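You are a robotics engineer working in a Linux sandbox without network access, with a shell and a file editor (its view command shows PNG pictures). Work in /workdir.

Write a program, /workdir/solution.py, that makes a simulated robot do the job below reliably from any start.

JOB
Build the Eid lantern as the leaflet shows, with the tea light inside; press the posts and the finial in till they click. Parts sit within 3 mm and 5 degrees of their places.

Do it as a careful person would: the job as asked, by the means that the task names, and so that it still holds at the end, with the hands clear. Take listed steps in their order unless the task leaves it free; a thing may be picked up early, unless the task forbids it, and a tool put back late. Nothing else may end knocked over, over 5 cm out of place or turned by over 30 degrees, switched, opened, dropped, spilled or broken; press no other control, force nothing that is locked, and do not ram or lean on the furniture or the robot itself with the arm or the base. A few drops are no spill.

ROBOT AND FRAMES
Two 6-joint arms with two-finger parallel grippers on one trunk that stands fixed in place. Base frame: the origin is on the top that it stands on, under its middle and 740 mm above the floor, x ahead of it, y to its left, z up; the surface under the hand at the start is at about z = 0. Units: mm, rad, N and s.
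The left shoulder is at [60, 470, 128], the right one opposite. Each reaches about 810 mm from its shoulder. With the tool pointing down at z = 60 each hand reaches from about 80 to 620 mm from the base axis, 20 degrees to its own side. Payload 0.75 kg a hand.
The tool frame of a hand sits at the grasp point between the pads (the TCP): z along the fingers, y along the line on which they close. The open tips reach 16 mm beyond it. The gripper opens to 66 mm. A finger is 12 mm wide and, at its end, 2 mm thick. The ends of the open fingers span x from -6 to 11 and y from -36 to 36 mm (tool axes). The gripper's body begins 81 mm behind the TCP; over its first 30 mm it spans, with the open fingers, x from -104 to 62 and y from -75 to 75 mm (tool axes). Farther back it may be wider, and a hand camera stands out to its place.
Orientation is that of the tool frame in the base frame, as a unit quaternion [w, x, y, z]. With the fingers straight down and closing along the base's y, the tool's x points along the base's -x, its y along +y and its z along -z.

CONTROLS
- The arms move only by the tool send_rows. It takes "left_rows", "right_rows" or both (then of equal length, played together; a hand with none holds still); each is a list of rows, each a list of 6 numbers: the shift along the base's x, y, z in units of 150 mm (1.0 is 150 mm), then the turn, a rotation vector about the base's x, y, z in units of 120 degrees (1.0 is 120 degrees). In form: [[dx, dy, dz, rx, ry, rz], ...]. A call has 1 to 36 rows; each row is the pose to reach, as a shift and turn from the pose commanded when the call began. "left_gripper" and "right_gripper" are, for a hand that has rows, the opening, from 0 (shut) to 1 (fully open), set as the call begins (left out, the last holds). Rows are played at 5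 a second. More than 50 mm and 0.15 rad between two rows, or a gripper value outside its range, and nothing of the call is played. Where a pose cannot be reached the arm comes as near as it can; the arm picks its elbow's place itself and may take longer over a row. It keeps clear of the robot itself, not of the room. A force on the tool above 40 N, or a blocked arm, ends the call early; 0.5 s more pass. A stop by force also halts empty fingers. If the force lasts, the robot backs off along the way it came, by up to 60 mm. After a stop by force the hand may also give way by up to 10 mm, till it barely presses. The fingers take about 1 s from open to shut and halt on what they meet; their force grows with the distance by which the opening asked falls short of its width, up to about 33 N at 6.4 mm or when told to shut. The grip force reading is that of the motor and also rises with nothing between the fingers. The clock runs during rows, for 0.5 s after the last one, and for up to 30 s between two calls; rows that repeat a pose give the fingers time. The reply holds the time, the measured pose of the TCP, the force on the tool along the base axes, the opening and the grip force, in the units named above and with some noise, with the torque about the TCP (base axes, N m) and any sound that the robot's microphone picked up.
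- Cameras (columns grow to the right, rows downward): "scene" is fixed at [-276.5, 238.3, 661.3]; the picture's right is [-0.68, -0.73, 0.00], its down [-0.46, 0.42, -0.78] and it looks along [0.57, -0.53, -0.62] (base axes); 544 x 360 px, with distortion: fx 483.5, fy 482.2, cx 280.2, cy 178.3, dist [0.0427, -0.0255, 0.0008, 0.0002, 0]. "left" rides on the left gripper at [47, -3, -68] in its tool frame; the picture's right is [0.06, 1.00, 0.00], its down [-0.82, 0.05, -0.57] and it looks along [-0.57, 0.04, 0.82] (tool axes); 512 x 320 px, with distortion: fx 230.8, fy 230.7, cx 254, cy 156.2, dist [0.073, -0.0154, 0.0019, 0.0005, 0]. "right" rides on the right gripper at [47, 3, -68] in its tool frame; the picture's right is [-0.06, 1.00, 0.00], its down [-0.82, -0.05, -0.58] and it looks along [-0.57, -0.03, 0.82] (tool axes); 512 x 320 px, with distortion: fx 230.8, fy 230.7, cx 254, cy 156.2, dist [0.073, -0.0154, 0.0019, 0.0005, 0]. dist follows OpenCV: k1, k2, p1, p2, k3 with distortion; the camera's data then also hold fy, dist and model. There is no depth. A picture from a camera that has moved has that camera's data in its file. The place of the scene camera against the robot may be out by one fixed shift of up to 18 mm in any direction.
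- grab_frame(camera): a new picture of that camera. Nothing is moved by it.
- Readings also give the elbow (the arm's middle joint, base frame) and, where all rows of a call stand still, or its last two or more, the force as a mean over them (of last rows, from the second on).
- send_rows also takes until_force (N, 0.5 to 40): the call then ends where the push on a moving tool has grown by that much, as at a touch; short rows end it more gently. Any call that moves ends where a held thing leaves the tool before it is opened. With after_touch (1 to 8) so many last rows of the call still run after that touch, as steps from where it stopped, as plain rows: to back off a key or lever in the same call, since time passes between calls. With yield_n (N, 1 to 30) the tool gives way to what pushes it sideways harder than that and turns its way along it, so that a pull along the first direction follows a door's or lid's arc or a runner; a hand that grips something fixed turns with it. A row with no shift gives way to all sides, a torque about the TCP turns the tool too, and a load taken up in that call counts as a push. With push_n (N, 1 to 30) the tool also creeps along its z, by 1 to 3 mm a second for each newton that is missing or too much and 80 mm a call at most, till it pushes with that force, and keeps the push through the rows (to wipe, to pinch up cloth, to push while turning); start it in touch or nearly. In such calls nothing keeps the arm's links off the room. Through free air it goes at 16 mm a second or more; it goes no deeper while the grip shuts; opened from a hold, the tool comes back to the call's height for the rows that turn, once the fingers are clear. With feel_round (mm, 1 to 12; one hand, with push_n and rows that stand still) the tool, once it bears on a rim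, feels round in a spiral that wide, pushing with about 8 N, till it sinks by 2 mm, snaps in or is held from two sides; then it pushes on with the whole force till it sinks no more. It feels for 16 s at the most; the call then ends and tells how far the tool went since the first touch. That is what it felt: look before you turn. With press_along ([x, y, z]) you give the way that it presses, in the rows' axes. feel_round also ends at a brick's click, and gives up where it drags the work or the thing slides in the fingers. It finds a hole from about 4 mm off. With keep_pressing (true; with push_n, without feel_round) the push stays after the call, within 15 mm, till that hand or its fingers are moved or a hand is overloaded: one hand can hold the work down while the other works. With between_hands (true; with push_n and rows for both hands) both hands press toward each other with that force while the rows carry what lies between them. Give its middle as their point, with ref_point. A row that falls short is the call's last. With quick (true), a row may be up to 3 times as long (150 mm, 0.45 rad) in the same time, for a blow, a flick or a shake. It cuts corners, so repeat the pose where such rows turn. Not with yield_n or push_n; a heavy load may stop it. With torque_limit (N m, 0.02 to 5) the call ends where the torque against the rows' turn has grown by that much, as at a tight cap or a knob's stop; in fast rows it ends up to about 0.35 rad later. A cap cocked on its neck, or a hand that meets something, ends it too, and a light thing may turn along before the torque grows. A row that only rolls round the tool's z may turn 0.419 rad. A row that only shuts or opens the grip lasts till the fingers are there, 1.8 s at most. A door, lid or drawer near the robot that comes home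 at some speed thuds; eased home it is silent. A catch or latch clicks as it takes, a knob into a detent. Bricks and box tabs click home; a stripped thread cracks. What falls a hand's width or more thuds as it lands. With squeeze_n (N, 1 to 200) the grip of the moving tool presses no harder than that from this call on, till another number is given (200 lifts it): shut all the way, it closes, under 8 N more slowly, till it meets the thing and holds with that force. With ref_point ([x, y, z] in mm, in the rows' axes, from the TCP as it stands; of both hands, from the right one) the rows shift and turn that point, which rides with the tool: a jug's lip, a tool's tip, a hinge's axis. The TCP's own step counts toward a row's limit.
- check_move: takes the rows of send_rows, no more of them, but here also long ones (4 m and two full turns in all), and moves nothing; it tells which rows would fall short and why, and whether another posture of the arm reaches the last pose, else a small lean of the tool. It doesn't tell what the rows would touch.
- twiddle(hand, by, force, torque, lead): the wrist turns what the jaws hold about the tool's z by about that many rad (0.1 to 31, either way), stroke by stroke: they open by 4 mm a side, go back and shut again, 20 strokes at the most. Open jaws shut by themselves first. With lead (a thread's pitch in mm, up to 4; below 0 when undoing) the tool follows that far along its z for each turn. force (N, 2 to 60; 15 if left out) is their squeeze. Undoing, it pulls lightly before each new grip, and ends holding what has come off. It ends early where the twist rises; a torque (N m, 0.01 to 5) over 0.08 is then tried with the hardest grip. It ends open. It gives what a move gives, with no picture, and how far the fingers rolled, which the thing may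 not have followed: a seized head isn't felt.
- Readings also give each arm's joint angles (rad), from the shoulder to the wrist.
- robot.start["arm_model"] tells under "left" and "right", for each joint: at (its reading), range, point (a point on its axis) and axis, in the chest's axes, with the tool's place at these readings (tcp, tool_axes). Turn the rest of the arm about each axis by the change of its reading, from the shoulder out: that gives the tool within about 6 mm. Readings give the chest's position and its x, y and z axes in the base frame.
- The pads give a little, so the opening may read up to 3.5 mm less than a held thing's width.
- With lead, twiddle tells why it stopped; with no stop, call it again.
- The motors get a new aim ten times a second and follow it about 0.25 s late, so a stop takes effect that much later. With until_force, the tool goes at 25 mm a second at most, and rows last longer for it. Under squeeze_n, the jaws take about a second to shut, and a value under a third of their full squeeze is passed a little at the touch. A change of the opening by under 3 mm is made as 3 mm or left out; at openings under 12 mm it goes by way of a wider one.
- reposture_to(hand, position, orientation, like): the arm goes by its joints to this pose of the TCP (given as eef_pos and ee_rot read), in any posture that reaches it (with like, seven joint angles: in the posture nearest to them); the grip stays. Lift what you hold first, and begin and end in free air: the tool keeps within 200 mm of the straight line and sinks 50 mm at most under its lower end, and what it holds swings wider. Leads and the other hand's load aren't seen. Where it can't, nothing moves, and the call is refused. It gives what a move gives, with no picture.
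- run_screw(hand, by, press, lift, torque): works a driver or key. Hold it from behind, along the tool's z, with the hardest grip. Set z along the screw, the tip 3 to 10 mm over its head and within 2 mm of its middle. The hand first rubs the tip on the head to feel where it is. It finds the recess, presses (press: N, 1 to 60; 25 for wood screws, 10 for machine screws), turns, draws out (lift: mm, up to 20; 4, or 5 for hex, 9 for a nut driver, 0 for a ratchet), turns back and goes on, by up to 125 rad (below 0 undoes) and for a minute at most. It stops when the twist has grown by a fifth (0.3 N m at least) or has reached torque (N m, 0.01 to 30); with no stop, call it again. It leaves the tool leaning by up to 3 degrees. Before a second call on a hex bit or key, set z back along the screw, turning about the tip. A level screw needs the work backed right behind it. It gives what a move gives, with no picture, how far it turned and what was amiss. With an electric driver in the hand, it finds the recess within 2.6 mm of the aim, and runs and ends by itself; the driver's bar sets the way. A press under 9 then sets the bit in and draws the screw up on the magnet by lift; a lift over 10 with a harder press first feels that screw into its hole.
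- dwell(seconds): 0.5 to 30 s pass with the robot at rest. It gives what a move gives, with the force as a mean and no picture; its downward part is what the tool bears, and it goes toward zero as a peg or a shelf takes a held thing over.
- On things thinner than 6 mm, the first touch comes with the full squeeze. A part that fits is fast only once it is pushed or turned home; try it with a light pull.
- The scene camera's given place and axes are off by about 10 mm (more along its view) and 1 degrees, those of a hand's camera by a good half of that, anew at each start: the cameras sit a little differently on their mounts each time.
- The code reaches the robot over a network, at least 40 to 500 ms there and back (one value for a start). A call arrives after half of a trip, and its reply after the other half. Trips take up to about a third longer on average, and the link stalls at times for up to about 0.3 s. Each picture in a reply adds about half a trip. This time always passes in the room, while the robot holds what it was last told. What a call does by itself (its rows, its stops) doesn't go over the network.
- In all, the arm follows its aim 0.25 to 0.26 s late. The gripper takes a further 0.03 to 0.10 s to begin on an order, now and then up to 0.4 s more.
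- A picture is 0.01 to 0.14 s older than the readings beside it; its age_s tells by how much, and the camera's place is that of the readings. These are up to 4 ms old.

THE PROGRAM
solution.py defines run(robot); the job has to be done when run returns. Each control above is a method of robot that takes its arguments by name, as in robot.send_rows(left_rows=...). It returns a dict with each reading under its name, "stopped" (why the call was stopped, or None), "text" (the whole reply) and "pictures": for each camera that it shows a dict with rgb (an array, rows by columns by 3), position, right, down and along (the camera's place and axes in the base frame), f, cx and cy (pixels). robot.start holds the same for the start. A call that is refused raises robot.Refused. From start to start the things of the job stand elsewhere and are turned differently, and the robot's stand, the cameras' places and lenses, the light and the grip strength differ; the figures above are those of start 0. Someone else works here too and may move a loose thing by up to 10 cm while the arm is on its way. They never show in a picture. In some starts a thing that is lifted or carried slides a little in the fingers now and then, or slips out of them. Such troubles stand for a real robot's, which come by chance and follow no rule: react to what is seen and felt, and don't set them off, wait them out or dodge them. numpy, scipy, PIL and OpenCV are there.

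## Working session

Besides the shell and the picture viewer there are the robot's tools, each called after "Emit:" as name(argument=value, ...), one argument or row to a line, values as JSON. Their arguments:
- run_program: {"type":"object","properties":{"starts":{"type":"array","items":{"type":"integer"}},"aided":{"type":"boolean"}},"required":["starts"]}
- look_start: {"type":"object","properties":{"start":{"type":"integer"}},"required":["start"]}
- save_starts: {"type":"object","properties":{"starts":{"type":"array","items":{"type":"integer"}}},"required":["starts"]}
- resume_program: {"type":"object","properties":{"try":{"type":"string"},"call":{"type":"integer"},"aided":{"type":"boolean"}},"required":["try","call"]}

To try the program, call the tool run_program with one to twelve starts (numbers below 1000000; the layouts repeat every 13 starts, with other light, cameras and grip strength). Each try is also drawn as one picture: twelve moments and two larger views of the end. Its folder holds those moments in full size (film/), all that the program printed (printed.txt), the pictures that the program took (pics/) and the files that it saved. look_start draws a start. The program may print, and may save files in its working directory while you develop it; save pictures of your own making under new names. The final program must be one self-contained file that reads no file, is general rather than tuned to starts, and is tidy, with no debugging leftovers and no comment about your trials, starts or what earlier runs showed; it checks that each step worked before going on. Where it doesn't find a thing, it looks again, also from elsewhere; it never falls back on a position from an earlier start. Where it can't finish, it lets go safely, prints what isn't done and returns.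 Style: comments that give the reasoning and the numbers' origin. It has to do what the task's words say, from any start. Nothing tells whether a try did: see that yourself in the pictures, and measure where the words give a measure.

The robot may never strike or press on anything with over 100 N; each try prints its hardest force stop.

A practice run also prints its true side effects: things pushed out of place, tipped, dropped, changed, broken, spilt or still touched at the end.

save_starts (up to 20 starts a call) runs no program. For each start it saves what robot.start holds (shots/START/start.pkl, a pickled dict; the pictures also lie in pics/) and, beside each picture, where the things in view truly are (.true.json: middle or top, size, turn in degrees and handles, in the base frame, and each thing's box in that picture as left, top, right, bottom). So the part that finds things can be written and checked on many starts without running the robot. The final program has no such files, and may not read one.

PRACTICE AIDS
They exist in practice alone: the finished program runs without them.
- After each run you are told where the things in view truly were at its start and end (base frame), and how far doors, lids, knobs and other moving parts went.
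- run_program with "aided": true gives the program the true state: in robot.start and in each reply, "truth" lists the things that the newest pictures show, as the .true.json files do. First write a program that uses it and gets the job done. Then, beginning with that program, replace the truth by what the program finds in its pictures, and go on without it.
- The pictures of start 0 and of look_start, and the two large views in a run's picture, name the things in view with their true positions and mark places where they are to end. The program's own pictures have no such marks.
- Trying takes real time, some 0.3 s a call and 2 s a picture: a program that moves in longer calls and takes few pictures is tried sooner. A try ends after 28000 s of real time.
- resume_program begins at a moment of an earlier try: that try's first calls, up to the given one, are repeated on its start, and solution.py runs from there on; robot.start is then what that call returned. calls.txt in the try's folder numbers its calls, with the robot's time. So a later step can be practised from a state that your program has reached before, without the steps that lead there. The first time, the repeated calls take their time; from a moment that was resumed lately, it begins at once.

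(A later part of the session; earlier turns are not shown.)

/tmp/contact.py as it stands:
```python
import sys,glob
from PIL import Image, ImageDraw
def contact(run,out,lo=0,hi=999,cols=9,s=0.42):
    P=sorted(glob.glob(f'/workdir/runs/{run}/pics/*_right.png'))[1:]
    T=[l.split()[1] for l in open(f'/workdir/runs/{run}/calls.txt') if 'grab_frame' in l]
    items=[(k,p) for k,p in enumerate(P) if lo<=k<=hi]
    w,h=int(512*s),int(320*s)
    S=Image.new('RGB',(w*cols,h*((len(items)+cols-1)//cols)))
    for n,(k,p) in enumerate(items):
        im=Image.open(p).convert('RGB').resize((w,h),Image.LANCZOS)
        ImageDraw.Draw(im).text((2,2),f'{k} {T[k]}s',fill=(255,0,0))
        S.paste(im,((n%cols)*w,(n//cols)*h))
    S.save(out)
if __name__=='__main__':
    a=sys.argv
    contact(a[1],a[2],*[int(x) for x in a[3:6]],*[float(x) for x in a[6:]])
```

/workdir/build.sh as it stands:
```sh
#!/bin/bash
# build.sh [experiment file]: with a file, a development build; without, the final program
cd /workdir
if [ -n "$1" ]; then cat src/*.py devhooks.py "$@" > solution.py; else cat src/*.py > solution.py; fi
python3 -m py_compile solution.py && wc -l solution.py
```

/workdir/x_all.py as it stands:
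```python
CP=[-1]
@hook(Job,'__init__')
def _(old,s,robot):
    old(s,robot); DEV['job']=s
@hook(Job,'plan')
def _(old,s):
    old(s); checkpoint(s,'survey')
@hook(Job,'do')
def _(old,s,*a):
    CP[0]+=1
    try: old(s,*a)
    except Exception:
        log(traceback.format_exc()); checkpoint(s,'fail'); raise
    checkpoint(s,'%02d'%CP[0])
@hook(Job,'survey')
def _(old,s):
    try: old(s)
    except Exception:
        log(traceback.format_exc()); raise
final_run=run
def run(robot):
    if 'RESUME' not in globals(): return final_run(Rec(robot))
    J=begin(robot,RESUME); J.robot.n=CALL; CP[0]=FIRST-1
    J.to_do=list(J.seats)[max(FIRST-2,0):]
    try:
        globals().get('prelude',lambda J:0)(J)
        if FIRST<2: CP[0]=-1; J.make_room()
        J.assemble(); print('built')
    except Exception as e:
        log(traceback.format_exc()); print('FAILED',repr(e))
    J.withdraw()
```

View /tmp/c1.png

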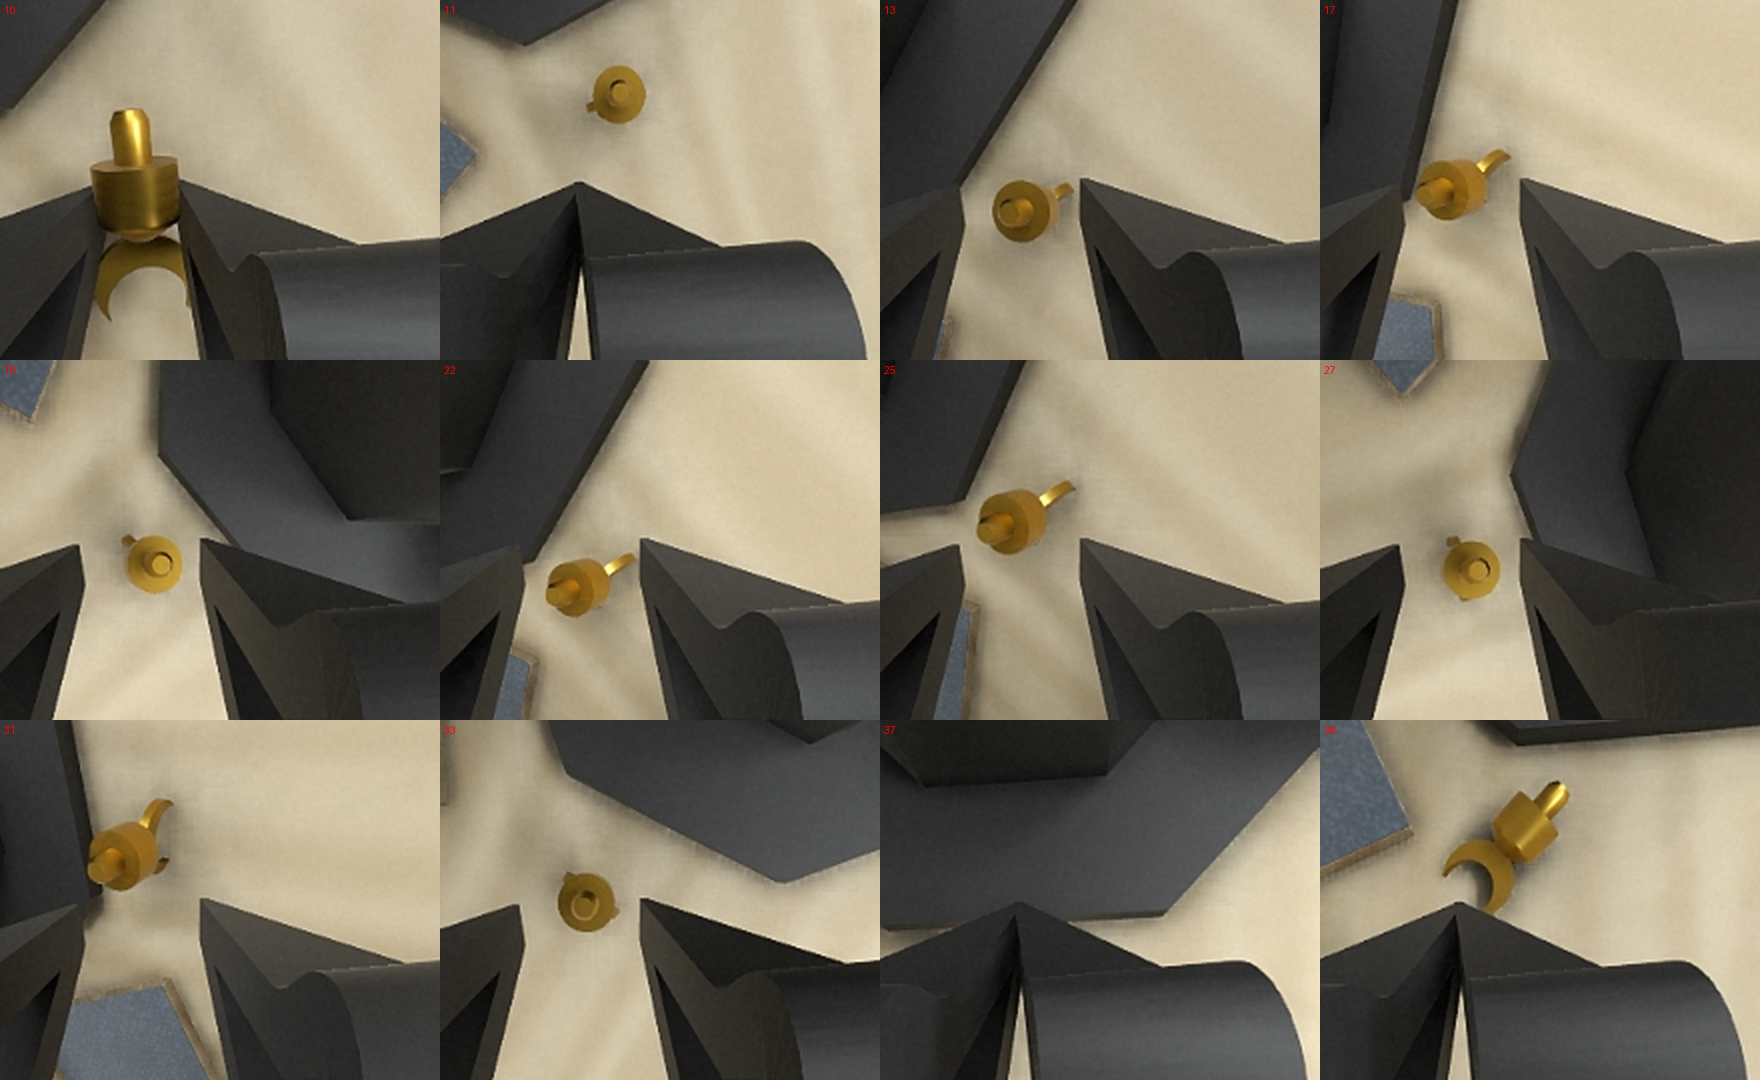

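```bash
cd /workdir && python3 /tmp/contact.py 088_start7002 /tmp/c1.png 0 110 10 0.36; python3 /tmp/contact.py 088_start7004 /tmp/c2.png 0 110 10 0.36; python3 /tmp/contact.py 088_start7001 /tmp/c3.png 0 110 10 0.36
```

```text
(no output)
```

View /tmp/c1.png

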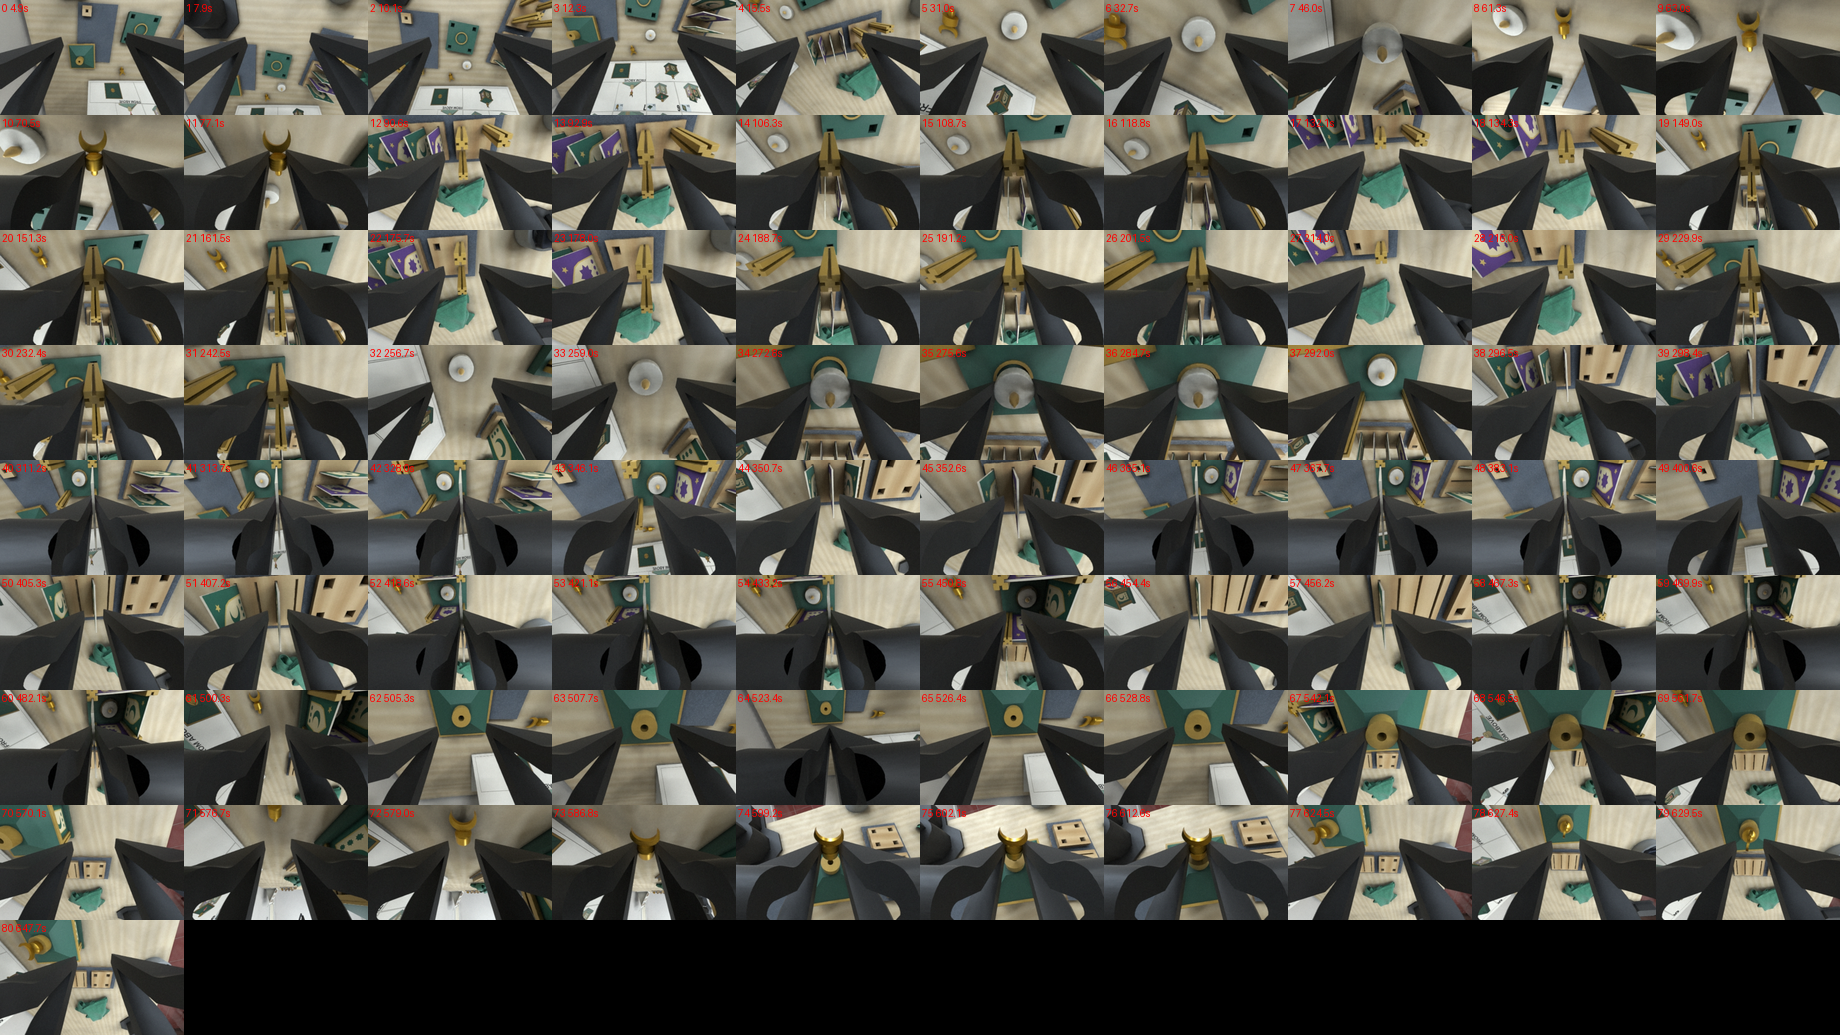

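View /tmp/c2.png

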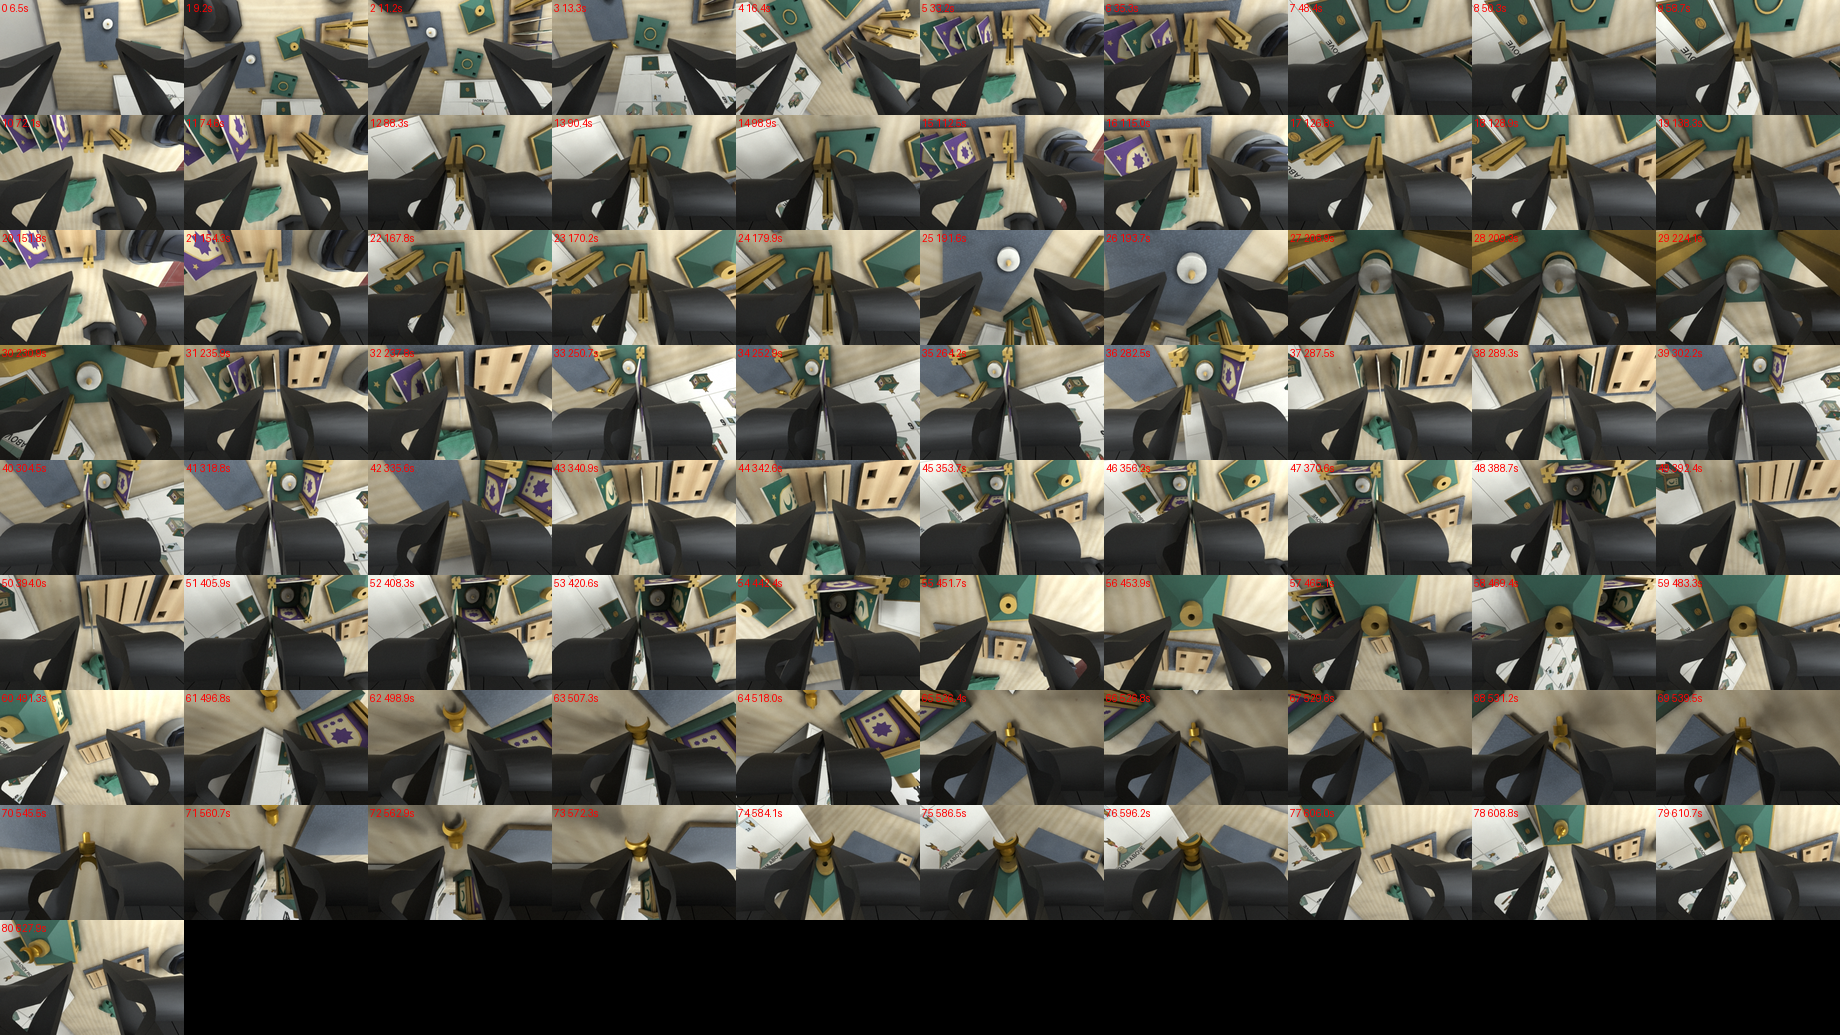

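View /tmp/c3.png

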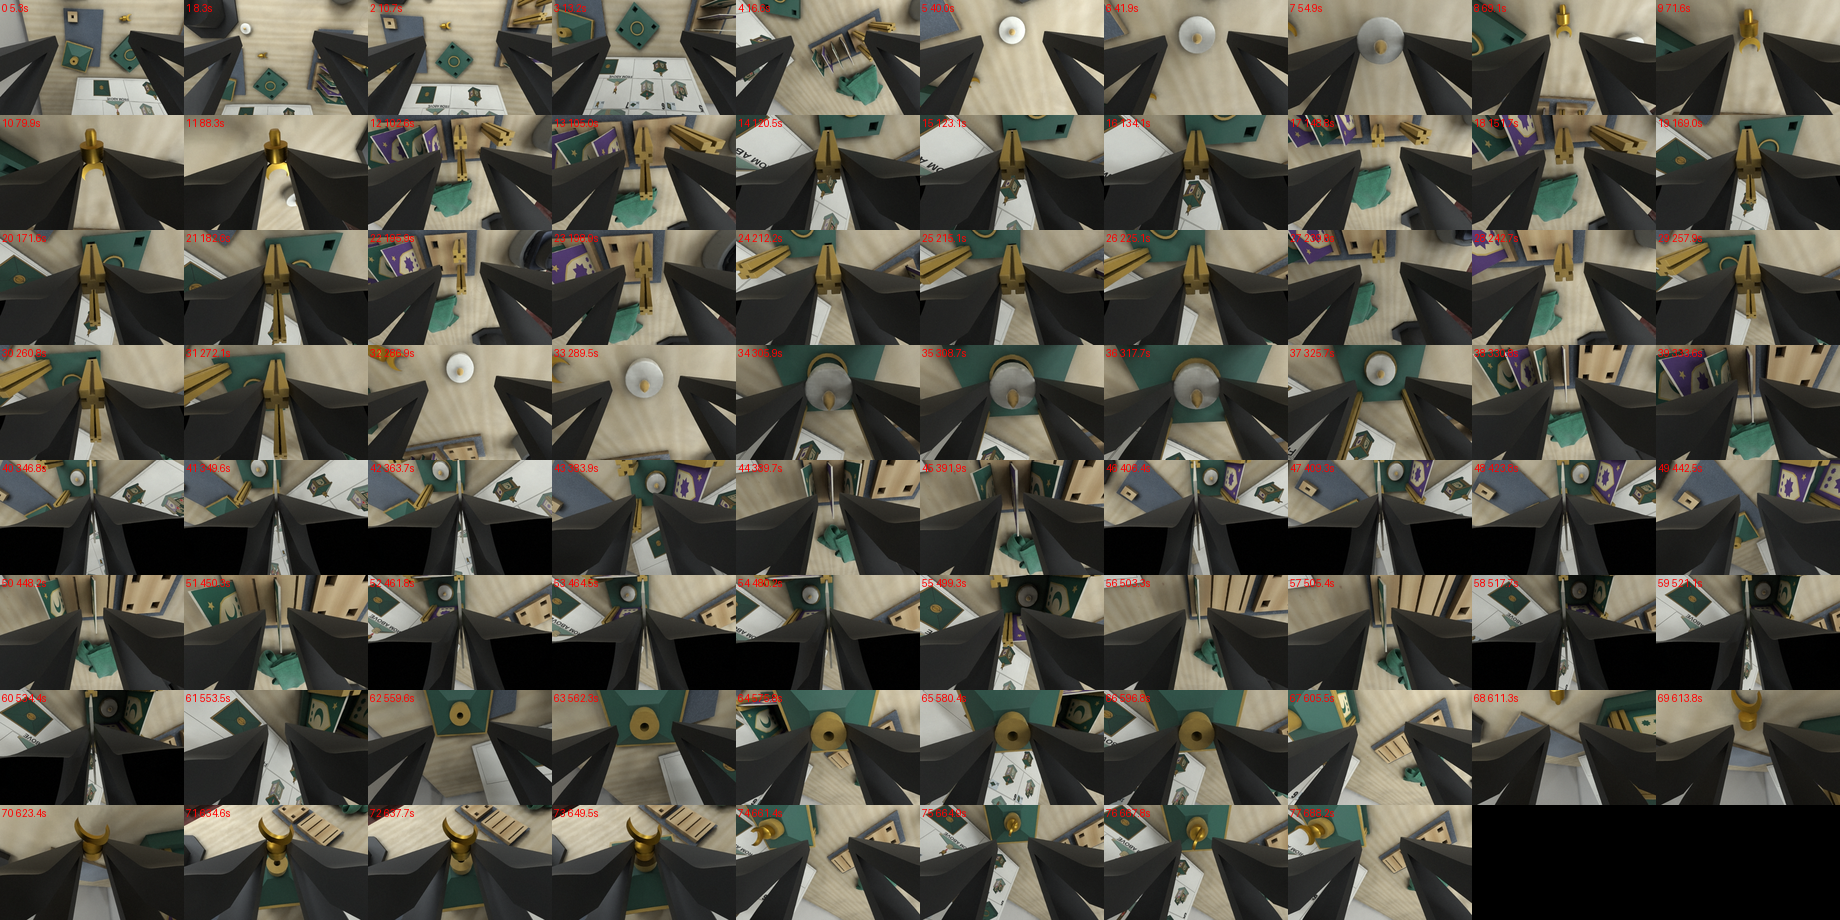

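```bash
cd /workdir && ./build.sh x_all.py && cat ev.sh
```

```text
2413 solution.py
#!/bin/bash
# events and attempts per step of a run
for d in runs/$1_start*; do
 echo -n "${d#runs/}: "; awk '/== checkpoint/{if($3!="survey"&&$3>="02")printf "%d",n; n=0} /look/&&prev~/inch|push/{n++} !/!!/{prev=$0}' $d/log.txt; echo " $(cat $d/printed.txt | head -3 | cut -c1-200)"
 grep -h "!!\|MISSING\|pop\|thud" $d/log.txt | sed -e 's/  */ /g' -e 's/look .*MISSING/MISSING/' -e 's/grip.*//' | cut -c1-${2:-120} | sed 's/^/      /'
done
```

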